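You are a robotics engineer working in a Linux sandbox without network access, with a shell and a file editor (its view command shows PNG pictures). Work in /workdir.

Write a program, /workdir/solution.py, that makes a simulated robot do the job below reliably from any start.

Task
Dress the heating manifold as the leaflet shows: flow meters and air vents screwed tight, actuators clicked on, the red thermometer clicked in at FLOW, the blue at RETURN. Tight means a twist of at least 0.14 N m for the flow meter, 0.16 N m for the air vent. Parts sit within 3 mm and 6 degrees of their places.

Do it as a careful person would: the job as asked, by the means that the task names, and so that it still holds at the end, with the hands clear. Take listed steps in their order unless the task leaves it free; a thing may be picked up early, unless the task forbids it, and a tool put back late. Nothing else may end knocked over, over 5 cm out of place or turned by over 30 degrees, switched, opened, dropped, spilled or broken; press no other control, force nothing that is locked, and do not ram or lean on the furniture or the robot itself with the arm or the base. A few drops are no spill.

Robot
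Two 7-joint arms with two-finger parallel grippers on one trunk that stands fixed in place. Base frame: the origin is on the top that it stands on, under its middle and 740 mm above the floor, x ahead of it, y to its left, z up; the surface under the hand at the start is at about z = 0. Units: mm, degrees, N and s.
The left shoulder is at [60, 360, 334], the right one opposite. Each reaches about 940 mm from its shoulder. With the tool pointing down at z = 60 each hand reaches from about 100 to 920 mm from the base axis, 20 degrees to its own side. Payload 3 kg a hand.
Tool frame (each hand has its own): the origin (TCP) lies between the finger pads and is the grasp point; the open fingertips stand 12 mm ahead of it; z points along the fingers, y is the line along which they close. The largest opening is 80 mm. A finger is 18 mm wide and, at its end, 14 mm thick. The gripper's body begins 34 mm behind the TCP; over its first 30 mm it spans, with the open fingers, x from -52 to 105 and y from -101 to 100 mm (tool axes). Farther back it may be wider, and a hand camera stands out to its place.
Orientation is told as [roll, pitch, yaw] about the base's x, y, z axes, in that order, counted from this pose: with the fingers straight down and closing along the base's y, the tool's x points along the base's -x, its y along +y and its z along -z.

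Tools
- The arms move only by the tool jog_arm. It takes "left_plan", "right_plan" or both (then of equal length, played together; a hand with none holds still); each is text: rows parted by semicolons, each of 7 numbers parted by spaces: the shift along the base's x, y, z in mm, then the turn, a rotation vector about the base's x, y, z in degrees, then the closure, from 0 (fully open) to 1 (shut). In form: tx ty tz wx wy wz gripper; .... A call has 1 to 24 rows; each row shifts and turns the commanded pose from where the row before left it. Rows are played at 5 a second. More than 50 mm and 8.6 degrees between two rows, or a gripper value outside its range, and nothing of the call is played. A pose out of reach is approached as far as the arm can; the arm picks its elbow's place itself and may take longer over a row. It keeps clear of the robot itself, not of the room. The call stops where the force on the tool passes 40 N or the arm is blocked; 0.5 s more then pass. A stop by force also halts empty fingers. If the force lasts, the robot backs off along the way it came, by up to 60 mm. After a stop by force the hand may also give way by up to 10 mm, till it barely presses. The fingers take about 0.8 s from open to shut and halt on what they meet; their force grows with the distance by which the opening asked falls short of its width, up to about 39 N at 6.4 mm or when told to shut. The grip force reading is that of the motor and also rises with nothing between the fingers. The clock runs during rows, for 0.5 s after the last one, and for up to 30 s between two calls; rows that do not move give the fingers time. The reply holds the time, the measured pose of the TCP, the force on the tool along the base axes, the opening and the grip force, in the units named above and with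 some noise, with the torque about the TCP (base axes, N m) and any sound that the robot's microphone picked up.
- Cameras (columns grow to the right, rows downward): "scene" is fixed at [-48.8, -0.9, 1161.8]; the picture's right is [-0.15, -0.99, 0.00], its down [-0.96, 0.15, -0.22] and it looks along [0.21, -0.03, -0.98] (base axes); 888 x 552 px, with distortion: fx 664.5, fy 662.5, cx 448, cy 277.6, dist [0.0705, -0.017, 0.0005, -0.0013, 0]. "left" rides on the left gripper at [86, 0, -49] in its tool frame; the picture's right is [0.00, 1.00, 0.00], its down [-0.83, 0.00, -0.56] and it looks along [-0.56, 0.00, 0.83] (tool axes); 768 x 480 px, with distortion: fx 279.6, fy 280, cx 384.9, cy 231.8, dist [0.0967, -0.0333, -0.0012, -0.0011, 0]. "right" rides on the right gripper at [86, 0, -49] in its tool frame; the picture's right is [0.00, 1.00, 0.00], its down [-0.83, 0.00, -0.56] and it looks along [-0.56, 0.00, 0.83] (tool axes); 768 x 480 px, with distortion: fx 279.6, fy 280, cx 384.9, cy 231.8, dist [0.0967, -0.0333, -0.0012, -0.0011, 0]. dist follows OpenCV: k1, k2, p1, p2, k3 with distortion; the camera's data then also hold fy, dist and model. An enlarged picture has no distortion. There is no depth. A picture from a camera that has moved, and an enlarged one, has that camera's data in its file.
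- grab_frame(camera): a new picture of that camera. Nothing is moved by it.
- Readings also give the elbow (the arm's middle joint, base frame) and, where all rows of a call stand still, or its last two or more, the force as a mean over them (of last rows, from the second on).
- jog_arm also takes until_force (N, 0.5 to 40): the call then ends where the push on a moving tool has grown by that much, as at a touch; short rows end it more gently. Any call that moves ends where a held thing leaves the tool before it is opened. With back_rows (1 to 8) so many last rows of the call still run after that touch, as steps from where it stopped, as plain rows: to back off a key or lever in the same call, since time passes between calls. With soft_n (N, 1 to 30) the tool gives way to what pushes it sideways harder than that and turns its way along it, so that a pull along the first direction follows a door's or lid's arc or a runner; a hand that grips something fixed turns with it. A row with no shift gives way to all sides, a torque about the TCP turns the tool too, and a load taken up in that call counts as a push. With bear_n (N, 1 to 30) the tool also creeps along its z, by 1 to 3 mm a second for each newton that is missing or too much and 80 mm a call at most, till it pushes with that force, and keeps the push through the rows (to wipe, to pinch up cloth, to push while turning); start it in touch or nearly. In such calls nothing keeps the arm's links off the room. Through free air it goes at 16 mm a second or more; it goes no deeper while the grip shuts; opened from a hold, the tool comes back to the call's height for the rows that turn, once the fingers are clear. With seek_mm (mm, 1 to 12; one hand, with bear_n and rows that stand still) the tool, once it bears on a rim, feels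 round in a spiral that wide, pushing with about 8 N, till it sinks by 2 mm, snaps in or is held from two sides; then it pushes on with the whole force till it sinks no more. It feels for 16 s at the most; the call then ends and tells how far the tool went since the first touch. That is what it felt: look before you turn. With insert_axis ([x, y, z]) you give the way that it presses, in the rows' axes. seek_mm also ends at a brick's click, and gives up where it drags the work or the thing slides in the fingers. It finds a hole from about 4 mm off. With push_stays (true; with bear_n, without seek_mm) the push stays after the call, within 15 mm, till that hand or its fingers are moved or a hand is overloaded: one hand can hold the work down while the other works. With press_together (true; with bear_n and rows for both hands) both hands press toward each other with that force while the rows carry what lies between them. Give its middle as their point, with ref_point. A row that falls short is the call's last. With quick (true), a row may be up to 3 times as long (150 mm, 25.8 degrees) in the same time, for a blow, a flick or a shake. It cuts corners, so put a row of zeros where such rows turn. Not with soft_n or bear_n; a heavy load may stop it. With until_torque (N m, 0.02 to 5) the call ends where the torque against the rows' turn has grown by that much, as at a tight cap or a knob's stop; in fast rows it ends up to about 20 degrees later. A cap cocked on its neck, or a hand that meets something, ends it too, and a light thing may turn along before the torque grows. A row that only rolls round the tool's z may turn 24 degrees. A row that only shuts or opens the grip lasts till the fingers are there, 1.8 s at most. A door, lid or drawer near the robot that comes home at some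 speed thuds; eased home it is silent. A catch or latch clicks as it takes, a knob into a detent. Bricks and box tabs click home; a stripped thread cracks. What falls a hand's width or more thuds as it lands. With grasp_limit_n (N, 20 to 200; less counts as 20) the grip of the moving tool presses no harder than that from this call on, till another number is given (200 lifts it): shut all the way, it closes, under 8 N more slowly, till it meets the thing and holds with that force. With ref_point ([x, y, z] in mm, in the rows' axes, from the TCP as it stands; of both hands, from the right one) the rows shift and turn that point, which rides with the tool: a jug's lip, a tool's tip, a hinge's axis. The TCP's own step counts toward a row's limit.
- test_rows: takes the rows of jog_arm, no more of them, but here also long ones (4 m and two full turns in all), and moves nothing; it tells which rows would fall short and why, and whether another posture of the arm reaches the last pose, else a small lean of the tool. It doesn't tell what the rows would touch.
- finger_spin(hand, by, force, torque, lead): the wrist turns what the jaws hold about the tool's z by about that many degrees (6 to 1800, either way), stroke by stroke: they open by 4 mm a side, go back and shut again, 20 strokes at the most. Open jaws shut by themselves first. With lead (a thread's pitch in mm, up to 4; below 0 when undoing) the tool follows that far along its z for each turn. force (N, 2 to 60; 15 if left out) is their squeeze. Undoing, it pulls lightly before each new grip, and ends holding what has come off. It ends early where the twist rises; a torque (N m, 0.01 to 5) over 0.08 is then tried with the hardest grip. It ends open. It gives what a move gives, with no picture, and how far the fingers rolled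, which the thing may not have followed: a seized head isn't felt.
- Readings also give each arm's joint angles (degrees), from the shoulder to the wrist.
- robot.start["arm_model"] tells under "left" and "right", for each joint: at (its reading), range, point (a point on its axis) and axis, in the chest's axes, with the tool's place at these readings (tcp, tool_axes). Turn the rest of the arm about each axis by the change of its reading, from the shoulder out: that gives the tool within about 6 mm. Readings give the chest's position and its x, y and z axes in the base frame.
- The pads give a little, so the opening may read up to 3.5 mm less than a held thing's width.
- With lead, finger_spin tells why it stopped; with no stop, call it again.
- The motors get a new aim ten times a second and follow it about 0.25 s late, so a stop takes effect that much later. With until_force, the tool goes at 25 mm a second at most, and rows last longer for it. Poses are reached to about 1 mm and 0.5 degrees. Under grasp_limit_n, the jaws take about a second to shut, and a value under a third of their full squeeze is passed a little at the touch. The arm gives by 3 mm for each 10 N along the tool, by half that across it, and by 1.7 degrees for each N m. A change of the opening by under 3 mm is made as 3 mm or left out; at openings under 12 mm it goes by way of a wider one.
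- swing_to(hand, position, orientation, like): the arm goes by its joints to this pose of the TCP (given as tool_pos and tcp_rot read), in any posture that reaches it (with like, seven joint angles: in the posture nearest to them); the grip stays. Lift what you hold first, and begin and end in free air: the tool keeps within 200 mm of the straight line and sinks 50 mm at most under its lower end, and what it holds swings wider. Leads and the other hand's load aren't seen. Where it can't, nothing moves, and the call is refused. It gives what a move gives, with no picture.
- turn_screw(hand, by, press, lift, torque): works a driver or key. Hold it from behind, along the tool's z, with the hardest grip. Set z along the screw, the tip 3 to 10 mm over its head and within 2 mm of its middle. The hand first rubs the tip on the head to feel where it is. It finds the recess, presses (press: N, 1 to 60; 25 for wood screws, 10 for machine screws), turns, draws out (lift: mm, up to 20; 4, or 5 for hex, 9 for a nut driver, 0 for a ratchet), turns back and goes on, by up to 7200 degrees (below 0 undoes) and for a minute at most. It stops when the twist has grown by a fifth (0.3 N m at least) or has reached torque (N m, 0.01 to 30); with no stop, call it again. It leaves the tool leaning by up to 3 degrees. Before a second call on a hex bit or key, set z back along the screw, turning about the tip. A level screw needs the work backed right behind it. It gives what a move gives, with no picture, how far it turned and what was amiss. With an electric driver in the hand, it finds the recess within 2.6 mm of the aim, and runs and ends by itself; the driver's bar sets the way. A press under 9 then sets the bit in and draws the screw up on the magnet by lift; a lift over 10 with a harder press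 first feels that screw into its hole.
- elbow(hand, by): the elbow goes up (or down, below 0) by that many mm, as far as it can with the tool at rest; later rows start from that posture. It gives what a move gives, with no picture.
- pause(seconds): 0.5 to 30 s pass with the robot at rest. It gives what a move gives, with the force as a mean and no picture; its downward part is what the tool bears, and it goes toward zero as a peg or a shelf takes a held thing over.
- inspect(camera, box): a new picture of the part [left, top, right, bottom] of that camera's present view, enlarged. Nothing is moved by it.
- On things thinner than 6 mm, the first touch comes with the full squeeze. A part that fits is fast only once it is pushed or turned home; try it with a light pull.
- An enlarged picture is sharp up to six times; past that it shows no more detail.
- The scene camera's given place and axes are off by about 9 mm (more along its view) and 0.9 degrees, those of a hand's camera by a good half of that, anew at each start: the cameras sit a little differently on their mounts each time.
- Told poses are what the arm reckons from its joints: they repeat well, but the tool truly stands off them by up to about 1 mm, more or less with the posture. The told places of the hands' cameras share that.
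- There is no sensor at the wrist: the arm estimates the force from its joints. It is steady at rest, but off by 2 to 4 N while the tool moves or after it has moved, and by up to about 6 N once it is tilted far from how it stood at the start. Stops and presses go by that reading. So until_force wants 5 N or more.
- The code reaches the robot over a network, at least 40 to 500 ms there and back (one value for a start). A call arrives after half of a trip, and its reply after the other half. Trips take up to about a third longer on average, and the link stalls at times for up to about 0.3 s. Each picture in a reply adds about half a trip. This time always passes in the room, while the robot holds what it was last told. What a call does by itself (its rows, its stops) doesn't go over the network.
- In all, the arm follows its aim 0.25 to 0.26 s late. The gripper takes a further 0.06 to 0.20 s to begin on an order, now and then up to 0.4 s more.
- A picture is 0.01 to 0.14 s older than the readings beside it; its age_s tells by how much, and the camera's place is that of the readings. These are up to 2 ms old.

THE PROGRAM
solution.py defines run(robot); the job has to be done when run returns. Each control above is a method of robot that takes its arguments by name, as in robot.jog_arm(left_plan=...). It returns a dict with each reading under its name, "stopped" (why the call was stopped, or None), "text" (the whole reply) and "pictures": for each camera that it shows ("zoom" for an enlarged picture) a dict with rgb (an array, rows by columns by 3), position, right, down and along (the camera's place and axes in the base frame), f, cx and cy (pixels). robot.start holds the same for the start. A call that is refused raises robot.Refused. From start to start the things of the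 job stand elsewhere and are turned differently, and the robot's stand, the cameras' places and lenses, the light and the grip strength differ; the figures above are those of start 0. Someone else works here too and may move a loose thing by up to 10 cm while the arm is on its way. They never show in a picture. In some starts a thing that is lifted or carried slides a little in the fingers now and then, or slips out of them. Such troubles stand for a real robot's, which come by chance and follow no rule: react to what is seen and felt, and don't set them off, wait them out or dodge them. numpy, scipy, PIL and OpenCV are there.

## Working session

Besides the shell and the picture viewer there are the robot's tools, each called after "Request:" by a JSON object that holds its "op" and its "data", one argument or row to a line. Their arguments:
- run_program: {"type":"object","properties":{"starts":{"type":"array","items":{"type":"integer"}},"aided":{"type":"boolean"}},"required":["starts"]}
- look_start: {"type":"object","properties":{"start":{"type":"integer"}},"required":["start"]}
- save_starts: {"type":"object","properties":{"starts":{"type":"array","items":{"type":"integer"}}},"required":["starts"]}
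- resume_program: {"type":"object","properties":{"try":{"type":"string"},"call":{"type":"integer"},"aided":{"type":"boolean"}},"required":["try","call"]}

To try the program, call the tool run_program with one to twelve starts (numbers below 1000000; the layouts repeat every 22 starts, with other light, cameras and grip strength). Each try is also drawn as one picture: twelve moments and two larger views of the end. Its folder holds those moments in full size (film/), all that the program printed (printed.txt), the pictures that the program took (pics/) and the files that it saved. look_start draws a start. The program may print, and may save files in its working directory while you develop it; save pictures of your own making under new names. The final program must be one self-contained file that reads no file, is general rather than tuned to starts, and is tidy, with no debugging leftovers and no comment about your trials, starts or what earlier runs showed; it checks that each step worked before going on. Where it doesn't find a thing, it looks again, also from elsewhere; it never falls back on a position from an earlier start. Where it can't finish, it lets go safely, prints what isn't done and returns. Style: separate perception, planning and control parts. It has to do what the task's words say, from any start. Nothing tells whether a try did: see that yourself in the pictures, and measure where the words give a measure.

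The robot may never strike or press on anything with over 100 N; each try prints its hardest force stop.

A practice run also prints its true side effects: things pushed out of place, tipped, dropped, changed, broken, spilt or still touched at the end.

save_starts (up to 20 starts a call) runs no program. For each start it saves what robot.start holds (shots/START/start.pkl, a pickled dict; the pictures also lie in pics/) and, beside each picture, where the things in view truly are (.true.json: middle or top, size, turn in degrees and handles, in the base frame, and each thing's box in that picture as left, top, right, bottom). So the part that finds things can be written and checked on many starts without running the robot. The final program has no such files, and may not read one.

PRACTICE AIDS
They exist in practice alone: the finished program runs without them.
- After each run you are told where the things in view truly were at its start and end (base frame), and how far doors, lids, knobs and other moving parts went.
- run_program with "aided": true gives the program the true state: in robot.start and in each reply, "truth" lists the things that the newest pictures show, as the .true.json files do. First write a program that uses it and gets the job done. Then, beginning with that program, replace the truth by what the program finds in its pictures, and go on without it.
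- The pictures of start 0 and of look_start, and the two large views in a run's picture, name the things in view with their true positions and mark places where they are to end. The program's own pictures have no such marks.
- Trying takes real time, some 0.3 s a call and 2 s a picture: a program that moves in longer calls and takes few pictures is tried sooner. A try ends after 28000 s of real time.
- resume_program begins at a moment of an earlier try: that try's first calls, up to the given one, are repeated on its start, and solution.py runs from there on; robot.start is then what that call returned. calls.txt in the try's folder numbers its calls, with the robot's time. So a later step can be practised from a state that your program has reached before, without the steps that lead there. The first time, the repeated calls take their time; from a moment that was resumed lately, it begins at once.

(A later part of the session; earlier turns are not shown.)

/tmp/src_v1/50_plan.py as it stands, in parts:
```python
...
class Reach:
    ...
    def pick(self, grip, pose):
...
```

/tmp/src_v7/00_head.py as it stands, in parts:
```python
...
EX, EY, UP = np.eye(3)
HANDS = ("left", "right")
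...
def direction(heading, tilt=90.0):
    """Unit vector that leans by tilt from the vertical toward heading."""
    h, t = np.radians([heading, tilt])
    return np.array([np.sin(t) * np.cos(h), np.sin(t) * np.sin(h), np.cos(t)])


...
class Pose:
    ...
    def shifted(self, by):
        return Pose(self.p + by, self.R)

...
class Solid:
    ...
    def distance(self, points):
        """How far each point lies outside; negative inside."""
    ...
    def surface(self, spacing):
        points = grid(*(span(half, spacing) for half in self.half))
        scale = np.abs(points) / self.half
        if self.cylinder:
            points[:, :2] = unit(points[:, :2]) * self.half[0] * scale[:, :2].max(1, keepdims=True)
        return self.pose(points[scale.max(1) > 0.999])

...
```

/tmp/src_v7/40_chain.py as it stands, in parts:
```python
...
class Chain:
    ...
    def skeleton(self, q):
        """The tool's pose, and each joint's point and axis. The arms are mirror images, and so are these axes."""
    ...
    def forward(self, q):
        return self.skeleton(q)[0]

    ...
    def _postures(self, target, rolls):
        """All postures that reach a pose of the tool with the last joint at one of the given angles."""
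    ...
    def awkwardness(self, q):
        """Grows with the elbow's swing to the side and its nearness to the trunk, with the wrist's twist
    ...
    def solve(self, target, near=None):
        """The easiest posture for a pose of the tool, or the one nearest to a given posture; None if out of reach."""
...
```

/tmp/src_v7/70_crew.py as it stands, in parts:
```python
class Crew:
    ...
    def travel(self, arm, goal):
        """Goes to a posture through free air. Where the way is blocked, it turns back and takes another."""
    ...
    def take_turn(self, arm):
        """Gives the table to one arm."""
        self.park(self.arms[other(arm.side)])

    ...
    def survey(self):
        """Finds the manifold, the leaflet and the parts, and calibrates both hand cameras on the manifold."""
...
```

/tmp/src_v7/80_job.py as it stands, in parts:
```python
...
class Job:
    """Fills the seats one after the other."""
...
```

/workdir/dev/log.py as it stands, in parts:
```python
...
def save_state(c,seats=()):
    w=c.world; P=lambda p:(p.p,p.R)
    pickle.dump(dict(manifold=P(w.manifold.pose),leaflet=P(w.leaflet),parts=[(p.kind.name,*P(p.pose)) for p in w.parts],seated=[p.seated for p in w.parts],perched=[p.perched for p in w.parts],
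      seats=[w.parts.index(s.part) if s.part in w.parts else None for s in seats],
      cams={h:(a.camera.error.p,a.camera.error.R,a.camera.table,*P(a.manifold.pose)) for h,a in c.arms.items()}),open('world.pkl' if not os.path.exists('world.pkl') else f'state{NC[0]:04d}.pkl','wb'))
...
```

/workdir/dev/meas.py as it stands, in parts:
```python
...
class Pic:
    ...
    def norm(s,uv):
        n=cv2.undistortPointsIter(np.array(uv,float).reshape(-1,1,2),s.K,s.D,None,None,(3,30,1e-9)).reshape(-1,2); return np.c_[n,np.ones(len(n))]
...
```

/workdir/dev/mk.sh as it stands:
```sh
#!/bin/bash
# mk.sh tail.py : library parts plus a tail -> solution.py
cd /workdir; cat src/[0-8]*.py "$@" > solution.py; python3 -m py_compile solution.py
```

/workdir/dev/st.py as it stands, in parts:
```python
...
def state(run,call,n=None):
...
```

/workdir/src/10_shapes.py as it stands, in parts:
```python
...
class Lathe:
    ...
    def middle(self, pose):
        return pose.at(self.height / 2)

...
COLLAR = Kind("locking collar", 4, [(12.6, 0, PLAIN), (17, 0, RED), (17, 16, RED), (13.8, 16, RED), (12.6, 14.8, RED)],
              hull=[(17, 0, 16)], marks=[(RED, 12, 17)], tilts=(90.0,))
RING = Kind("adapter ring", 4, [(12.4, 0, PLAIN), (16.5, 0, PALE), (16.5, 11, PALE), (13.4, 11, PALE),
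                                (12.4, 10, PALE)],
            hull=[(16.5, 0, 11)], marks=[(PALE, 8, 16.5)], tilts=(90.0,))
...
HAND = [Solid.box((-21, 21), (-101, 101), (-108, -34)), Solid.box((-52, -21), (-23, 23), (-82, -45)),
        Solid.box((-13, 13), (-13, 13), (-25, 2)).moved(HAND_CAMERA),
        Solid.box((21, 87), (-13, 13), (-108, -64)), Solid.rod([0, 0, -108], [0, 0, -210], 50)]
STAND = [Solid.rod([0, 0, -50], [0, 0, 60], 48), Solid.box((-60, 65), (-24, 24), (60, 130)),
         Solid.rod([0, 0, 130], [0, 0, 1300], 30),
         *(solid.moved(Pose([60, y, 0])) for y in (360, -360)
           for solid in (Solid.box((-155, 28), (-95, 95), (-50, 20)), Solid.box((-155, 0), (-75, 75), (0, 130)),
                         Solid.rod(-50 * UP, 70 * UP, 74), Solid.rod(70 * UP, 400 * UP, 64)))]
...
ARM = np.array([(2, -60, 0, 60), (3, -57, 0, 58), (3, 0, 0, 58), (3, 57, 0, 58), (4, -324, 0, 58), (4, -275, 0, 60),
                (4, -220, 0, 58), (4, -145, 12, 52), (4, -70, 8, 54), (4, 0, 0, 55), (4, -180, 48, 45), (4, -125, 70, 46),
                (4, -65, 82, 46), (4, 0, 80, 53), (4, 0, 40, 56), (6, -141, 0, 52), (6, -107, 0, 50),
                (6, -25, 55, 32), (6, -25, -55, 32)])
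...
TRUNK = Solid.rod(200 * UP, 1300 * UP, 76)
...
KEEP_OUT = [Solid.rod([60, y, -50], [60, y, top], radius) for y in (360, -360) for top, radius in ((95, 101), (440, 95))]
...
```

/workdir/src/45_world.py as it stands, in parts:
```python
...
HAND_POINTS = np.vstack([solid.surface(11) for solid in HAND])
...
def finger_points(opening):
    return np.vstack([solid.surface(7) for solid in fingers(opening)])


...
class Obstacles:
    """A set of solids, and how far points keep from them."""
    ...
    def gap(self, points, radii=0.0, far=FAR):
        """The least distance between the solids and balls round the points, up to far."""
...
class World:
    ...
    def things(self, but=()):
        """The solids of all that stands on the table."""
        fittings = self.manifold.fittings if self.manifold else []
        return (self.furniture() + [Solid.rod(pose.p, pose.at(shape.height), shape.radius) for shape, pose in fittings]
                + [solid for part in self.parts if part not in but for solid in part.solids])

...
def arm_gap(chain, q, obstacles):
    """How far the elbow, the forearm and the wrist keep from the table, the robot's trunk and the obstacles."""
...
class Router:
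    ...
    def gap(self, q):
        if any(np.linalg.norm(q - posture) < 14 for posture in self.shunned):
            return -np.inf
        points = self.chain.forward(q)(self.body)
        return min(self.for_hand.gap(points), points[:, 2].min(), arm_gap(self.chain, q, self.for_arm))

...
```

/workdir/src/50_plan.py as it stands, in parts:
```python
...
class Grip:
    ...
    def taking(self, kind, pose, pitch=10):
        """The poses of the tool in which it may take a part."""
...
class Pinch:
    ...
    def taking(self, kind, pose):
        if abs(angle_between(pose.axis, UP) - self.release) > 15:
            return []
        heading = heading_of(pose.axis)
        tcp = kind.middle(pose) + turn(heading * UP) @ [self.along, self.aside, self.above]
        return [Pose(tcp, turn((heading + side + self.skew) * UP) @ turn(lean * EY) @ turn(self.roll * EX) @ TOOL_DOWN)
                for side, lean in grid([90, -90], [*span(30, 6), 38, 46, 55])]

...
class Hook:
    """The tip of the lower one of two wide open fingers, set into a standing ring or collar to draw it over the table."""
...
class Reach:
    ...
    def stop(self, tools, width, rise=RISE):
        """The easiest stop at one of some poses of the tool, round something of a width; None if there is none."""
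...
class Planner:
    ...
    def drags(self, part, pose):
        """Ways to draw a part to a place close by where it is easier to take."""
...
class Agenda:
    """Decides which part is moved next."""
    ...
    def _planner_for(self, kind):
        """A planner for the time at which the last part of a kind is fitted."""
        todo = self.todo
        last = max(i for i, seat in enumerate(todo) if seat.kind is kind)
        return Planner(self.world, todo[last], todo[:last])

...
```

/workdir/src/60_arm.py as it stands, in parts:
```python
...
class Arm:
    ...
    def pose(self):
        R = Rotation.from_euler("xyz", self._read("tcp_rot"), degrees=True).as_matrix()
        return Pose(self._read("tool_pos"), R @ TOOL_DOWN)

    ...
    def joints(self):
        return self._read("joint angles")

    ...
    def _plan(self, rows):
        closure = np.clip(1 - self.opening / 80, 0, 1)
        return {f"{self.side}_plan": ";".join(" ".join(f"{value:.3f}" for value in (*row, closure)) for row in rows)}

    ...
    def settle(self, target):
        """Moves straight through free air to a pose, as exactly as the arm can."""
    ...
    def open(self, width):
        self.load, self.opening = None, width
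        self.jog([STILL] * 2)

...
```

View /workdir/v/m.png

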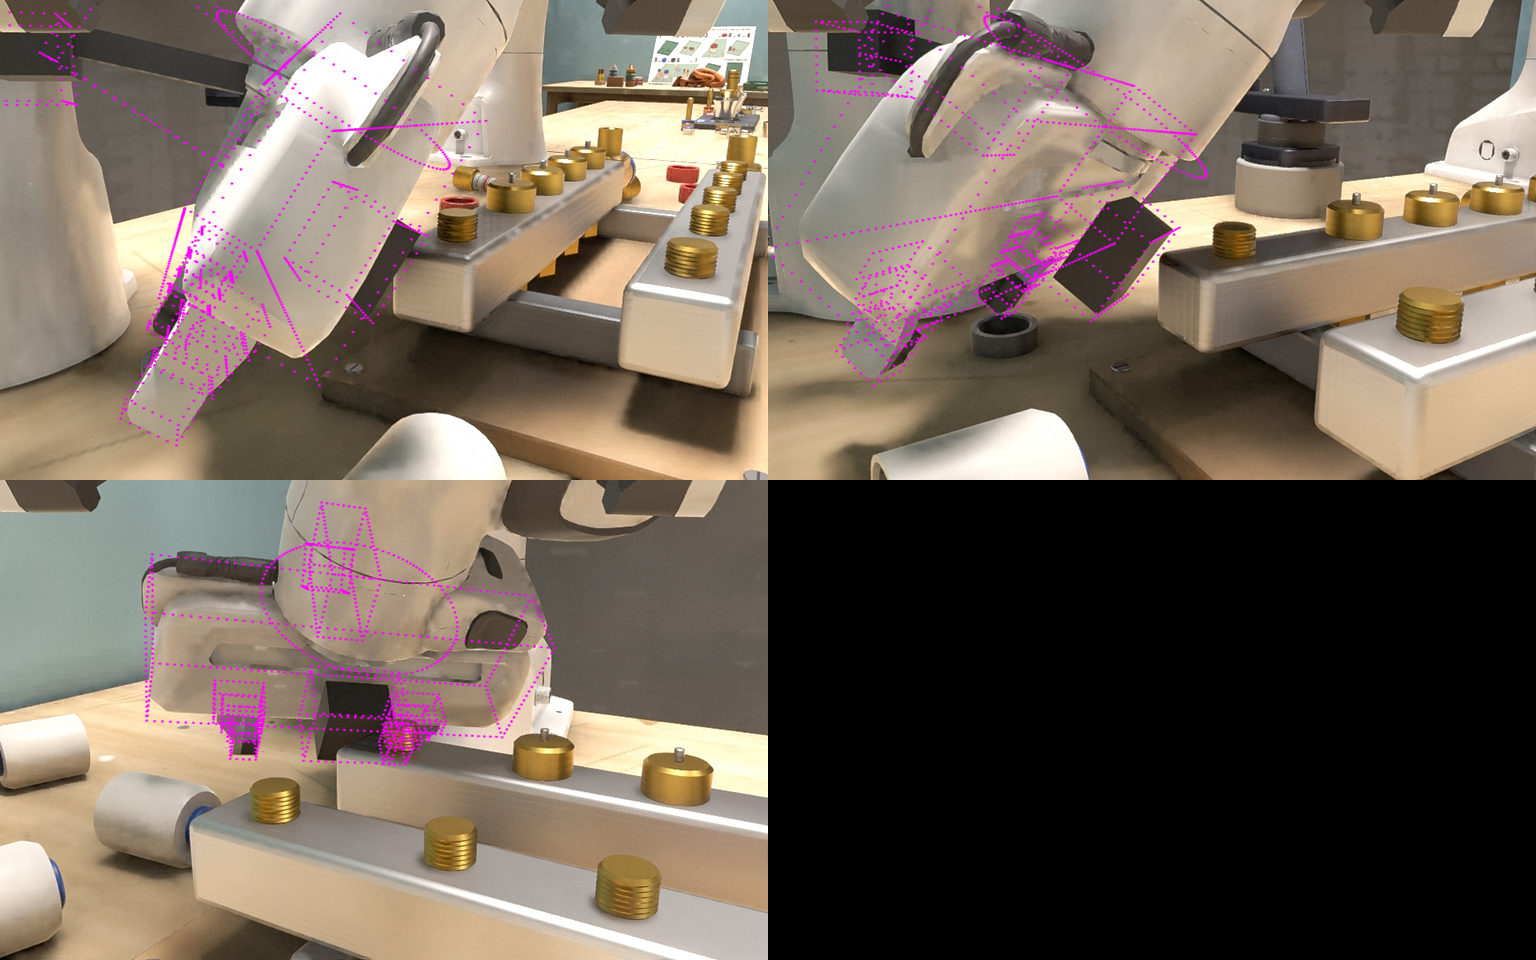

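```bash
cd /workdir && cat > /tmp/a.py <<'E'
exec(open('/workdir/dev/st.py').read())
w,A=state('052_start70',73)
q=np.array([64.8,54.2,14.2,88.,46.,23.8,73.4]); T=w.chains['left'].forward(q)
O=Obstacles(w.manifold.bars); D=np.vstack([s.surface(1) for s in HAND])
for dz in (-13,-10,-7,-4,0,4,8,12,19,30,52):
    P=T.shifted(dz*UP); print(dz,round(O.gap(P(HAND_POINTS)),1),round(O.gap(P(D)),1))
print(len(HAND_POINTS))
E
python /tmp/a.py; dev/L 052_start77 54 75 330;  dev/L 044_start55 40 130 250 | grep -A14 hook
```

```text
-13 2.5 0.5
-10 2.5 0.5
-7 2.5 0.5
-4 4.2 2.1
0 6.8 4.4
4 7.4 6.6
8 9.7 8.9
12 11.9 11.2
19 15.4 15.2
30 21.5 21.4
52 35.7 35.6
1506
[54] CALIB 0.87 [  3.    7.4 -11.8]
[54] CALIB 0.88 [ 2.6 -0.   7.7]
[54] RECOUNT gone [] new 20 missing [] cpu 79
[54] MOVE locking collar ^ right hook [161.5 295.1   8. ] tilt 0 -> [206.5 373.1   8. ] cost 3.2 2.1 cpu 89
[55]   jog_arm r  t=98 [334.4  58.8 231.2] F [-2.  -0.3 -0.9] w 80.1 q7 -101.0 T 0.04 
[56]   swing_to r  t=101 [266.5 151.8 160.6] F [-0.3  0.4 -0.4] w 80.1 q7 -21.1 T 0.17 
[57]   swing_to r  t=104 [175.  236.2 108.1] F [1.4 2.3 0.9] w 80.1 q7 45.8 T -0.06 
[58]   swing_to r  t=105 [156.7 250.   99.7] F [1.6 1.1 1.6] w 80.1 q7 58.1 T -0.02 
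[59]   jog_arm r  t=106 [156.5 250.   99.9] F [1.6 1.3 1.7] w 80.1 q7 57.9 T 0.06 
[60]   locate_resting locking collar d=[-0.6  0.9  0. ] ang=0.0 s=0.99
[61]   jog_arm r  t=108 [156.1 250.9  92.2] F [2.7 1.  1.1] w 80.1 q7 57.6 T 0.02 
[62] * jog_arm r {'until_force': 8} t=114 [155.7 251.1  32.7] F [0.  2.3 2.2] w 80.1 q7 105.6 T 0.19 
[63]   jog_arm r  t=115 [155.7 251.1  32.8] F [-0.1  2.5  2.2] w 80.1 q7 105.6 T 0.18 
[64] * jog_arm r {'until_force': 20} t=116 [155.7 251.1  32.8] F [-0.3  2.2  2.3] w 80.1 q7 105.6 T 0.18 right hand out of reach, approached as far as the arm can: row 1 (row 1: the arm would meet the robot's body; short by 22.0 mm and 0.0 degrees)
[65]   jog_arm r  t=118 [156.1 250.9  99.8] F [1.2 2.5 2.5] w 80.1 q7 103.8 T 0.09 
[66]   locate_resting locking collar d=[-6.9 -5.3 -0. ] ang=0.0 s=0.00
[66] RECOUNT gone [] new [] missing ['locking collar'] cpu 90
[66] MOVE air vent ~ right h28 t90 s0 r12 [469.7 -44.3  16. ] tilt 90 -> [ 530. -400.   16.] cost 1.3 0.2 cpu 94
[67]   jog_arm r  t=124 [156.2 250.9  99.7] F [1.4 2.4 2.5] w 40.0 q7 103.8 T 0.07 
[68]   swing_to r  t=126 [147.1 137.5 361.3] F [0.8 2.1 1.2] w 40.0 q7 113.4 T 0.02 
[69]   swing_to r  t=127 [134.4 114.5 379.7] F [0.5 1.4 0.5] w 40.0 q7 111.9 T -0.05 
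[70]   swing_to r  t=129 [197.6  49.  192. ] F [0.7 0.7 1.5] w 40.0 q7 81.0 T -0.03 
[71]   swing_to r  t=131 [338.2 -78.7 172.2] F [0.7 0.6 0.2] w 40.0 q7 51.4 T -0.12 
[72]   swing_to r  t=133 [ 434.5 -293.8  382.1] F [-0.4  0.3 -0.2] w 40.0 q7 -0.4 T 0.02 
[73]   swing_to r  t=136 [445.  -84.3 378.5] F [-2.   0.5 -0.6] w 40.0 q7 -95.7 T 0.12 
[74]   swing_to r  t=138 [440.5 -67.4 379.5] F [-1.8 -1.5 -0.9] w 40.0 q7 -103.6 T 0.15 
[75]   swing_to r  t=139 [479.4 -42.2 133.2] F [-1.9 -2.1 -0.2] w 40.0 q7 -103.1 T 0.21 
[51] MOVE locking collar ^ right hook [160.3 295.8   8. ] tilt 0 -> [190.3 347.8   8. ] cost 3.0 2.3 cpu 71
[52]   jog_arm r  t=82 [337.1  55.7 231.2] F [-1.8 -1.6  1.8] w 79.9 q7 -101.3 T 0.0 
[53]   swing_to r  t=85 [277.  167.6 160.2] F [-2.8 -2.1  0.3] w 79.9 q7 -17.2 T 0.07 
[54]   swing_to r  t=88 [175.1 247.4 102.5] F [-3.3 -2.7  2.4] w 79.9 q7 50.1 T 0.21 
[55]   swing_to r  t=89 [167.9 251.2 100. ] F [-4.9 -2.5  0.3] w 79.9 q7 54.0 T 0.16 
[56]   jog_arm r  t=90 [168.2 251.  100. ] F [-4.9 -2.5  0.3] w 79.9 q7 53.9 T 0.16 
[57]   locate_resting locking collar d=[0.3 1.5 0. ] ang=0.0 s=0.98
[58] * jog_arm r  t=91 [168.4 252.4  96.1] F [-5.4 -2.3  0.4] w 79.9 q7 53.9 T 0.16 right hand out of reach, approached as far as the arm can: row 1 (row 1: the arm would meet the robot's body; short by 4.0 mm and 0.0 degrees)
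[59] * jog_arm r  t=92 [168.5 252.4  96.1] F [-5.4 -2.3  0.5] w 79.9 q7 53.9 T 0.15 right hand out of reach, approached as far as the arm can: row 1 (row 1: the arm would meet the robot's body; short by 4.0 mm and 0.0 degrees)
[59] TROUBLE the right arm does not get to its place
[60]   jog_arm r  t=93 [168.3 252.1  98.9] F [-5.4 -2.4  0.3] w 79.9 q7 54.0 T 0.11 
[61]   swing_to r  t=94 [162.5 188.6 278.8] F [-4.6 -1.   0.6] w 79.9 q7 58.1 T 0.47 
[62]   swing_to r  t=96 [143.1 112.7 380.6] F [-5.3 -0.3  1.3] w 79.9 q7 60.4 T 0.31 
[63]   swing_to r  t=97 [168.5 123.8 286.2] F [-1.9 -1.8  1.5] w 79.9 q7 28.6 T 0.04 
[64]   swing_to r  t=99 [183.1 136.6 229.5] F [-0.7 -1.4  0.8] w 79.9 q7 -2.8 T 0.04 
--
[70] MOVE locking collar ^ right hook [160.6 297.3   8. ] tilt 0 -> [205.6 375.3   8. ] cost 3.1 2.1 cpu 80
[71]   jog_arm r  t=113 [229.9 164.8 214.6] F [-1.2  0.1  1.4] w 79.9 q7 -55.0 T 0.03 
[72]   swing_to r  t=116 [ 435.3 -293.8  382.4] F [-0.5 -0.1  0.9] w 79.9 q7 0.2 T 0.11 
[73]   swing_to r  t=118 [227.1 219.4 144.7] F [-3.7 -1.4  0. ] w 79.9 q7 50.7 T 0.16 
[74] TROUBLE swing_to was refused: it found no way there; nothing moved
[74]   jog_arm r  t=120 [156.3 251.2 100.7] F [-3.6 -1.3  1.5] w 79.9 q7 58.4 T 0.15 
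[75]   jog_arm r  t=121 [156.5 251.1 100.7] F [-3.6 -1.4  1.6] w 79.9 q7 58.4 T 0.14 
[76]   jog_arm r  t=122 [156.1 252.2  99.8] F [-2.8 -1.1  1.8] w 79.9 q7 58.4 T 0.16 
[77]   locate_resting locking collar d=[-0.  -0.1  0. ] ang=0.0 s=1.00
[78]   jog_arm r  t=123 [156.  252.   91.9] F [-2.9 -2.   2. ] w 79.9 q7 58.0 T 0.23 
[79] * jog_arm r {'until_force': 8} t=125 [156.5 252.1  51.7] F [-2.8 -1.9  1. ] w 79.9 q7 56.2 T 0.02 right hand out of reach, approached as far as the arm can: row 2 (row 2: the arm would meet the robot's body; short by 18.0 mm and 0.0 degrees)
[79] TROUBLE the right arm does not get down to its place
[80]   jog_arm r  t=127 [155.8 251.9  99.5] F [-3.8 -2.   1.2] w 79.9 q7 58.0 T 0.11 
[81]   swing_to r  t=128 [372.   89.3 243.2] F [-3.3 -1.8  0.1] w 79.9 q7 35.1 T -0.02 
[82]   swing_to r  t=131 [ 436.1 -292.9  382.1] F [-0.4 -0.4  0.3] w 79.9 q7 -0.1 T -0.02 
--
[89] MOVE locking collar ^ right hook [160.6 297.2   8. ] tilt 0 -> [212.6 327.2   8. ] cost 3.6 2.4 cpu 89
[90]   jog_arm r  t=149 [219.5 165.6 215. ] F [-1.7 -1.3  0.9] w 79.9 q7 -55.5 T 0.07 
[91]   swing_to r  t=150 [207.7 120.9 280.1] F [-2.   0.3  1.1] w 79.9 q7 -56.2 T 0.0 
[92]   swing_to r  t=152 [175.3 144.6 275. ] F [-2.6 -3.3  0.4] w 79.9 q7 -12.4 T -0.11 
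[93]   swing_to r  t=154 [164.1 169.9 278.1] F [-4.5 -1.8 -0.3] w 79.9 q7 31.4 T -0.08 
[94]   swing_to r  t=155 [167.8 183.7 280.4] F [-4.3 -3.4  1.1] w 79.9 q7 59.3 T -0.15 
[95]   swing_to r  t=157 [189.8 288.4 176.9] F [-2.4 -3.   2.2] w 79.9 q7 52.9 T -0.05 
[96]   swing_to r  t=158 [195.5 328.3  92.8] F [-4.  -2.1  1.8] w 79.9 q7 48.9 T -0.22 
[97]   jog_arm r  t=159 [195.8 328.4  93. ] F [-4.1 -2.1  1.8] w 79.9 q7 48.9 T -0.22 
[98]   locate_resting locking collar d=[0.6 0.1 0. ] ang=0.0 s=0.90
[99]   jog_arm r  t=160 [196.6 328.5  85.2] F [-3.8 -2.2  0.6] w 79.9 q7 48.1 T -0.16 
[100] * jog_arm r {'until_force': 8} t=164 [196.3 328.8  25.3] F [-4.3 -4.4  0.9] w 79.9 q7 42.6 T -0.21 
[101]   jog_arm r  t=165 [196.2 328.8  26.7] F [-3.9 -4.1  0.9] w 79.9 q7 42.7 T -0.21 
[102] * jog_arm r {'until_force': 20} t=168 [248.6 358.2  26.6] F [-2.4 -3.3  2.3] w 79.9 q7 50.5 T -0.06 
[103]   jog_arm r  t=169 [248.6 358.1  92.8] F [-3.4 -3.3  0.7] w 79.9 q7 55.0 T -0.08 
```

```bash
cd /workdir && export OMP_NUM_THREADS=1 OPENBLAS_NUM_THREADS=1; cat > /tmp/a.py <<'E'
exec(open('/workdir/dev/st.py').read())
def report(w,side,T,q7=None):
    ch=w.chains[side]; q=ch.solve(T)
    if q7 is not None:
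        F=ch._postures(T,np.array([q7])); q=F[np.argmin(ch.awkwardness(F))] if len(F) else q
    tool,points,axes=ch.skeleton(q)
    joint, axes, radii = ARM[:, 0], np.vstack([axes, tool.R[:, 1]]), ARM[:, 3]
    balls = points[joint] + ARM[:, 1:2] * axes[joint] + ARM[:, 2:3] * axes[joint + 1]
    d=np.array([s.distance(balls)-radii for s in STAND]); i,j=np.unravel_index(d.argmin(),d.shape)
    K=Obstacles(KEEP_OUT)
    print('  ',T.p.round(),'q',q.round(),'arm-stand',round(d.min()),i,ARM[j],'hand-keep',[round(K.gap(T(s.surface(5)))) for s in HAND],round(K.gap(T(finger_points(80)))),'trunk',(TRUNK.distance(points[3] + np.outer([0, 1 / 6, 1 / 3], points[4] - points[3]))-[78,78,70]).round(),'hand-stand',round(Obstacles(STAND).gap(T(HAND_POINTS))))
w,A=state('052_start77',0)
part=min(w.parts,key=lambda p:np.linalg.norm(p.middle[:2]-[161,295]))
P=A._planner_for(part.kind); ms=P.drags(part,part.pose); mv=min(ms,key=lambda m:m.cost); T=mv.pick.tool; print(T.R,mv.goal.p)
for dz,q7 in ((60,57.6),(19,56.2),(0,None),(0,105.6)): report(w,'right',T.shifted(dz*UP),q7)
for s in (.1,.25,.5,1): report(w,'right',T.shifted(s*(mv.goal.p-part.pose.p)),105.6)
hook=Hook(); sets=[(side,pick) for side in HANDS for tool in hook.taking(part.kind,part.pose) if (pick:=P.now(side,part).stop([tool],78))]
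for side,p in sorted(sets,key=lambda e:e[1].cost): print(side,round(p.cost,1),p.tool.axis,end=''); report(w,side,p.tool)
for p in w.parts:
    if np.linalg.norm(p.middle-part.middle)<200: print(p.kind.name,p.middle)
E
python /tmp/a.py
```

```text
[[-0.61  0.15 -0.78]
 [ 0.27  0.96 -0.03]
 [ 0.74 -0.23 -0.63]] [206.46 373.07   0.  ]
   [156. 250.  95.] q [67. 44.  2. 94. 46. 74. 58.] arm-stand 51 2 [ 3 57  0 58] hand-keep [28, 60, 5, 24, 60] 4 trunk [41. 38. 57.] hand-stand 36
   [156. 250.  54.] q [66. 49.  4. 92. 45. 72. 56.] arm-stand 53 2 [ 3 57  0 58] hand-keep [24, 60, 5, 24, 60] 4 trunk [44. 43. 63.] hand-stand 36
   [156. 250.  35.] q [69. 51.  0. 91. 48. 72. 54.] arm-stand 42 2 [ 3 57  0 58] hand-keep [24, 60, 5, 24, 60] 4 trunk [32. 34. 57.] hand-stand 36
   [156. 250.  35.] q [69. 51.  0. 91. 48. 72. 54.] arm-stand 42 2 [ 3 57  0 58] hand-keep [24, 60, 5, 24, 60] 4 trunk [32. 34. 57.] hand-stand 36
   [161. 258.  35.] q [69. 52. -0. 88. 48. 73. 55.] arm-stand 42 2 [ 3 57  0 58] hand-keep [27, 60, 3, 23, 60] 5 trunk [32. 36. 60.] hand-stand 34
   [168. 269.  35.] q [68. 54.  0. 84. 47. 75. 56.] arm-stand 44 2 [ 3 57  0 58] hand-keep [32, 60, 2, 23, 60] 6 trunk [34. 39. 66.] hand-stand 33
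   [179. 289.  35.] q [68. 58.  0. 77. 47. 77. 58.] arm-stand 46 2 [ 3 57  0 58] hand-keep [40, 60, 4, 27, 60] 12 trunk [37. 45. 74.] hand-stand 35
   [201. 328.  35.] q [67. 69.  0. 58. 45. 84. 64.] arm-stand 52 2 [ 3 57  0 58] hand-keep [56, 60, 18, 42, 60] 32 trunk [43. 56. 93.] hand-stand 49
right 2.8 [-0.68  0.01 -0.73]   [141. 261.  47.] q [ 67.  46.   6.  96.  42.  60. -93.] arm-stand 43 2 [ 3 57  0 58] hand-keep [24, 6, 60, 60, 48] 8 trunk [32. 25. 40.] hand-stand 41
right 3.0 [-0.67  0.1  -0.73]   [137. 264.  47.] q [ 67.  44.   8. 100.  48.  54. -91.] arm-stand 44 2 [ 3 57  0 58] hand-keep [22, 7, 60, 60, 49] 7 trunk [33. 23. 34.] hand-stand 40
right 3.1 [-0.3   0.61 -0.73]   [183. 328.  47.] q [  36.   60.   44.  109.   -0.   -4. -105.] arm-stand 86 6 [ 4  0 80 53] hand-keep [24, 6, 60, 60, 49] 8 trunk [149. 119. 102.] hand-stand 41
right 3.1 [-0.75 -0.34 -0.57]   [170. 253.  41.] q [68. 64.  0. 66. 35. 95. 58.] arm-stand 44 2 [ 3 57  0 58] hand-keep [6, 60, 4, 20, 60] 4 trunk [35. 46. 79.] hand-stand 33
right 3.1 [-0.67 -0.09 -0.73]   [146. 259.  47.] q [ 67.  48.   6.  92.  37.  66. -96.] arm-stand 42 2 [ 3 57  0 58] hand-keep [23, 4, 60, 60, 47] 7 trunk [32. 27. 45.] hand-stand 40
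right 3.2 [-0.78 -0.03 -0.63]   [156. 250.  35.] q [69. 51.  0. 91. 48. 72. 54.] arm-stand 42 2 [ 3 57  0 58] hand-keep [24, 60, 5, 24, 60] 4 trunk [32. 34. 57.] hand-stand 36
right 3.3 [-0.65  0.19 -0.73]   [133. 268.  47.] q [ 67.  43.   9. 104.  53.  48. -89.] arm-stand 45 2 [ 3 57  0 58] hand-keep [18, 5, 60, 60, 49] 7 trunk [33. 20. 27.] hand-stand 36
right 3.3 [-0.77  0.08 -0.63]   [150. 251.  35.] q [69. 48.  1. 96. 54. 66. 55.] arm-stand 42 2 [ 3 57  0 58] hand-keep [29, 60, 2, 23, 60] 5 trunk [32. 31. 50.] hand-stand 33
right 3.3 [-0.74 -0.24 -0.63]   [169. 250.  35.] q [69. 58. -0. 77. 37. 85. 51.] arm-stand 41 2 [ 3 57  0 58] hand-keep [7, 60, 13, 27, 60] 4 trunk [32. 40. 70.] hand-stand 34
right 3.3 [-0.77 -0.14 -0.63]   [163. 250.  35.] q [69. 54.  0. 84. 43. 79. 53.] arm-stand 42 2 [ 3 57  0 58] hand-keep [16, 60, 9, 26, 60] 4 trunk [33. 38. 64.] hand-stand 40
right 3.3 [-0.79 -0.23 -0.57]   [164. 252.  41.] q [68. 59.  0. 75. 40. 88. 60.] arm-stand 46 2 [ 3 57  0 58] hand-keep [15, 60, 3, 21, 60] 3 trunk [37. 45. 76.] hand-stand 34
right 3.4 [-0.25  0.52 -0.81]   [191. 328.  39.] q [ 44.  55.  36. 107.   0.   1. -86.] arm-stand 76 6 [ 4  0 80 53] hand-keep [21, 2, 60, 60, 43] 8 trunk [116.  92.  83.] hand-stand 38
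right 3.4 [-0.82 -0.12 -0.57]   [158. 253.  41.] q [68. 55. -0. 83. 46. 82. 61.] arm-stand 45 2 [ 3 57  0 58] hand-keep [23, 60, 1, 22, 60] 4 trunk [36. 42. 69.] hand-stand 32
right 3.6 [-0.58 -0.   -0.81]   [145. 254.  39.] q [  67.   44.    9.  100.   36.   53. -102.] arm-stand 42 6 [ 4  0 80 53] hand-keep [21, 2, 60, 60, 43] 8 trunk [32. 21. 32.] hand-stand 38
right 3.6 [-0.39  0.56 -0.73]   [178. 331.  47.] q [  64.   47.   17.  100.   74.   21. -162.] arm-stand 38 6 [ 4  0 80 53] hand-keep [22, 7, 60, 60, 49] 7 trunk [33. 17. 21.] hand-stand 39
right 3.7 [-0.46  0.5  -0.73]   [173. 333.  47.] q [  65.   47.   15.   98.   67.   28. -162.] arm-stand 40 6 [ 4  0 80 53] hand-keep [17, 4, 60, 60, 49] 7 trunk [33. 19. 26.] hand-stand 35
right 3.7 [-0.32  0.71 -0.63]   [200. 319.  35.] q [ 66.  47.  12. 100. 106.  24.  21.] arm-stand 44 2 [ 3 57  0 58] hand-keep [25, 60, 4, 24, 60] 4 trunk [32. 20. 28.] hand-stand 35
right 3.9 [-0.21  0.75 -0.63]   [203. 314.  35.] q [ 65.  47.  14. 100. 120.  20.  13.] arm-stand 44 2 [ 3 57  0 58] hand-keep [17, 60, 8, 25, 60] 4 trunk [32. 18. 25.] hand-stand 39
right 4.0 [-0.11  0.77 -0.63]   [205. 308.  35.] q [ 65.  47.  14.  99. 137.  16.   2.] arm-stand 45 2 [ 3 57  0 58] hand-keep [8, 60, 12, 27, 60] 4 trunk [32. 18. 25.] hand-stand 33
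right 4.0 [-0.14  0.81 -0.57]   [201. 312.  41.] q [ 66.  45.  12. 102. 137.  23.  -7.] arm-stand 45 2 [ 3 57  0 58] hand-keep [17, 60, 2, 21, 60] 3 trunk [32. 18. 25.] hand-stand 32
right 4.1 [-0.12  0.57 -0.81]   [206. 310.  29.] q [  47.   55.   24.  106.  -50.   -7. -186.] arm-stand 83 6 [  6 -25 -55  32] hand-keep [2, 60, 7, 19, 55] 5 trunk [116. 102. 103.] hand-stand 29
right 4.4 [-0.03  0.82 -0.57]   [203. 306.  41.] q [ 66.  45.  12. 102. 154.  21. -18.] arm-stand 45 2 [ 3 57  0 58] hand-keep [7, 60, 4, 20, 60] 4 trunk [32. 18. 25.] hand-stand 26
locking collar [161.46 295.12   8.  ]
locking collar [121.84 206.83   8.  ]
flow meter [330.06 340.68  10.98]
```

```bash
cd /workdir && export OMP_NUM_THREADS=1 OPENBLAS_NUM_THREADS=1; cat > /tmp/a.py <<'E'
exec(open('/workdir/dev/st.py').read())
w,A=state('052_start70',96)
part=min(w.parts,key=lambda p:np.linalg.norm(p.middle[:2]-[181,-341]))
P=A._planner_for(part.kind); O=Obstacles(w.things([part])); D=np.vstack([s.surface(2) for s in HAND]); K=Obstacles(KEEP_OUT)
hook=Hook(); sets=[(side,pick) for side in HANDS for tool in hook.taking(part.kind,part.pose) if (pick:=P.now(side,part).stop([tool],78))]
for side,p in sorted(sets,key=lambda e:e[1].cost):
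    T=p.tool; ch=w.chains[side]; q=ch.solve(T)
    print(side,round(p.cost,1),T.p.round(),T.axis,T.R[:,0],'q',q.round(),'body',round(min(O.gap(T.shifted(z*UP)(D)) for z in range(0,60,6)),1),'keep',round(K.gap(T(D))),round(K.gap(T(finger_points(80)))),'arm',round(arm_gap(ch,q,O)))
E
python /tmp/a.py; dev/L 052_start79 45 80 200 | grep -A13 hook;  dev/L 052_start89 45 300 200 | grep -A13 hook
```

```text
left 2.8 [ 197. -296.   24.] [-0.46  0.24 -0.86] [ 0.85 -0.18 -0.5 ] q [  66.   60.    9.   70.   14.   73. -128.] body 1.2 keep 12 9 arm 30
left 2.9 [ 195. -298.   34.] [-0.44  0.37 -0.81] [ 0.86 -0.06 -0.5 ] q [  65.   68.   14.   54.    6.   88. -117.] body 7.5 keep 7 9 arm 27
left 3.0 [ 203. -381.   24.] [-0.42 -0.3  -0.86] [ 0.81  0.3  -0.5 ] q [  65.   59.   13.   78.   31.   38. -110.] body 6.1 keep 9 9 arm 18
left 3.2 [ 200. -300.   34.] [-0.39  0.43 -0.81] [ 0.85 -0.18 -0.5 ] q [  63.   75.   24.   43.   -8.   96. -120.] body 8.6 keep 6 9 arm 24
left 3.4 [ 197. -384.   24.] [-0.46 -0.24 -0.86] [ 0.85  0.18 -0.5 ] q [  65.   61.   13.   73.   28.   44. -114.] body 2.4 keep 6 10 arm 18
left 3.4 [ 200. -379.   34.] [-0.39 -0.43 -0.81] [ 0.85  0.18 -0.5 ] q [  65.   56.   15.   85.   42.   28. -127.] body 11.9 keep 5 10 arm 16
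left 3.4 [ 195. -296.   27.] [-0.3   0.21 -0.93] [ 0.92 -0.2  -0.34] q [  65.   56.   13.   79.    3.   63. -121.] body 9.6 keep 4 10 arm 10
left 3.5 [ 198. -375.   42.] [-0.39 -0.56 -0.73] [ 0.86  0.06 -0.5 ] q [  64.   54.   16.   89.   62.   23. -152.] body 6.2 keep 5 9 arm 22
left 3.6 [ 193. -377.   42.] [-0.46 -0.5  -0.73] [ 0.86 -0.06 -0.5 ] q [  65.   55.   14.   86.   58.   30. -153.] body 0.8 keep 7 10 arm 18
left 3.6 [ 216. -371.   24.] [-0.35 -0.47 -0.81] [-0.63 -0.53  0.57] q [65. 56. 14. 87. 48. 24. 72.] body 0.1 keep 5 8 arm 25
right 4.7 [ 195. -296.   27.] [-0.3   0.21 -0.93] [ 0.92 -0.2  -0.34] q [  -6.   27.   -2.  159. -142.  -17.  -34.] body 9.6 keep 4 10 arm 48
right 5.0 [ 207. -378.   27.] [-0.23 -0.28 -0.93] [ 0.83  0.44 -0.34] q [ 22.  27.   4. 159. 142. -17.  35.] body 4.3 keep 2 10 arm 52
[108] MOVE adapter ring ^ left hook [ 118.9 -250.4    5.5] tilt 0 -> [ 101.4 -220.1    5.5] cost 4.0 3.4 cpu 92
[109]   jog_arm l  t=181 [531.  350.3 100.8] F [-1.5 -1.2 -0.9] w 79.8 q7 -146.0 T -0.09 
[110]   swing_to l  t=184 [494.5 298.5 279.3] F [-2.5 -0.5 -2.9] w 79.8 q7 -59.3 T 0.02 
[111]   swing_to l  t=186 [434.9 294.1 382.6] F [-0.8 -0.2 -2.5] w 79.8 q7 -0.1 T 0.24 
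[112]   swing_to l  t=188 [548.1  20.3 325.2] F [ 1.2 -0.5  1.6] w 79.8 q7 44.7 T 0.24 
[113]   swing_to l  t=190 [ 276.8 -249.9  170.2] F [ 1.2 -0.9 -0.2] w 79.8 q7 79.1 T -0.07 
[114]   swing_to l  t=192 [ 158.7 -256.6  106.3] F [-0.9 -1.3  0. ] w 79.8 q7 91.1 T 0.07 
[115]   jog_arm l  t=193 [ 158.6 -256.6  106.4] F [-0.8 -1.4 -0.2] w 79.8 q7 91.1 T 0.07 
[116]   locate_resting adapter ring d=[2.7 0.5 0. ] ang=0.0 s=0.64
[117]   jog_arm l  t=195 [ 161.3 -255.3   99. ] F [-1.7 -2.4  0.7] w 79.8 q7 92.4 T 0.19 
[118] * jog_arm l {'until_force': 8} t=198 [ 161.4 -255.7   39.5] F [ 0.9 -2.1 -0.2] w 79.8 q7 97.2 T -0.16 
[119]   jog_arm l  t=200 [ 161.2 -255.7   41. ] F [-1.2 -1.4  0.4] w 79.8 q7 97.0 T 0.0 
[120] * jog_arm l {'until_force': 20} t=202 [ 144.  -225.8   43.4] F [ 1.4 -3.7  6.5] w 79.4 q7 98.4 T 0.0 
[121]   jog_arm l  t=203 [ 143.6 -225.1  106.5] F [-1.1 -2.3  0. ] w 79.8 q7 91.7 T 0.12 
```

```bash
cd /workdir && cat > dev/t_hook.py <<'E'
def run(robot):
    job=Job(robot); c=job.crew; c.survey(); w=c.world; A=Agenda(w); save_state(c,A.seats); out=[]
    near=[p for p in w.parts if p.kind in (RING,COLLAR) and min(np.hypot(p.middle[0]-60,abs(p.middle[1])-360),999)<135]
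    for part in near:
        P=A._planner_for(part.kind); hook=Hook()
        sets=[(side,pick) for side in HANDS for tool in hook.taking(part.kind,part.pose) if (pick:=P.now(side,part).stop([tool],78))]
        print(part.kind.name,part.middle,len(sets))
        sets=sorted(sets,key=lambda e:e[1].cost)[:26]
        for side,p in sorted(sets,key=lambda e:(e[0],e[1].joints[6])):
            a=c.arms[side]; rec=dict(side=side,p=p.tool.p,R=p.tool.R,cost=p.cost,part=part.middle); out.append(rec)
            try:
                c.take_turn(a); a.open(80); c.travel(a,p.joints); a.settle(p.hover)
            except Trouble as t: rec['trouble']=str(t); rec['at']=a.pose.p; print(side,p.tool.p,t); continue
            rec['q']=a.joints; down=[np.r_[0,0,-67/8,0,0,0]]*8
            rec['down']=robot.test_rows(**a._plan(down))['text']
            rec['drags']={h:robot.test_rows(**a._plan(down+[np.r_[12*direction(h),0,0,0]]*5))['text'] for h in range(0,360,30)} if 'fall short' not in rec['down'] else {}
            print(side,p.tool.p,round(p.cost,1),rec['down'][:100],[h for h,t in rec['drags'].items() if 'fall short' not in t])
    pickle.dump(out,open('hooks.pkl','wb'))
E
dev/mk.sh dev/log.py dev/t_hook.py
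```

```text
(no output)
```

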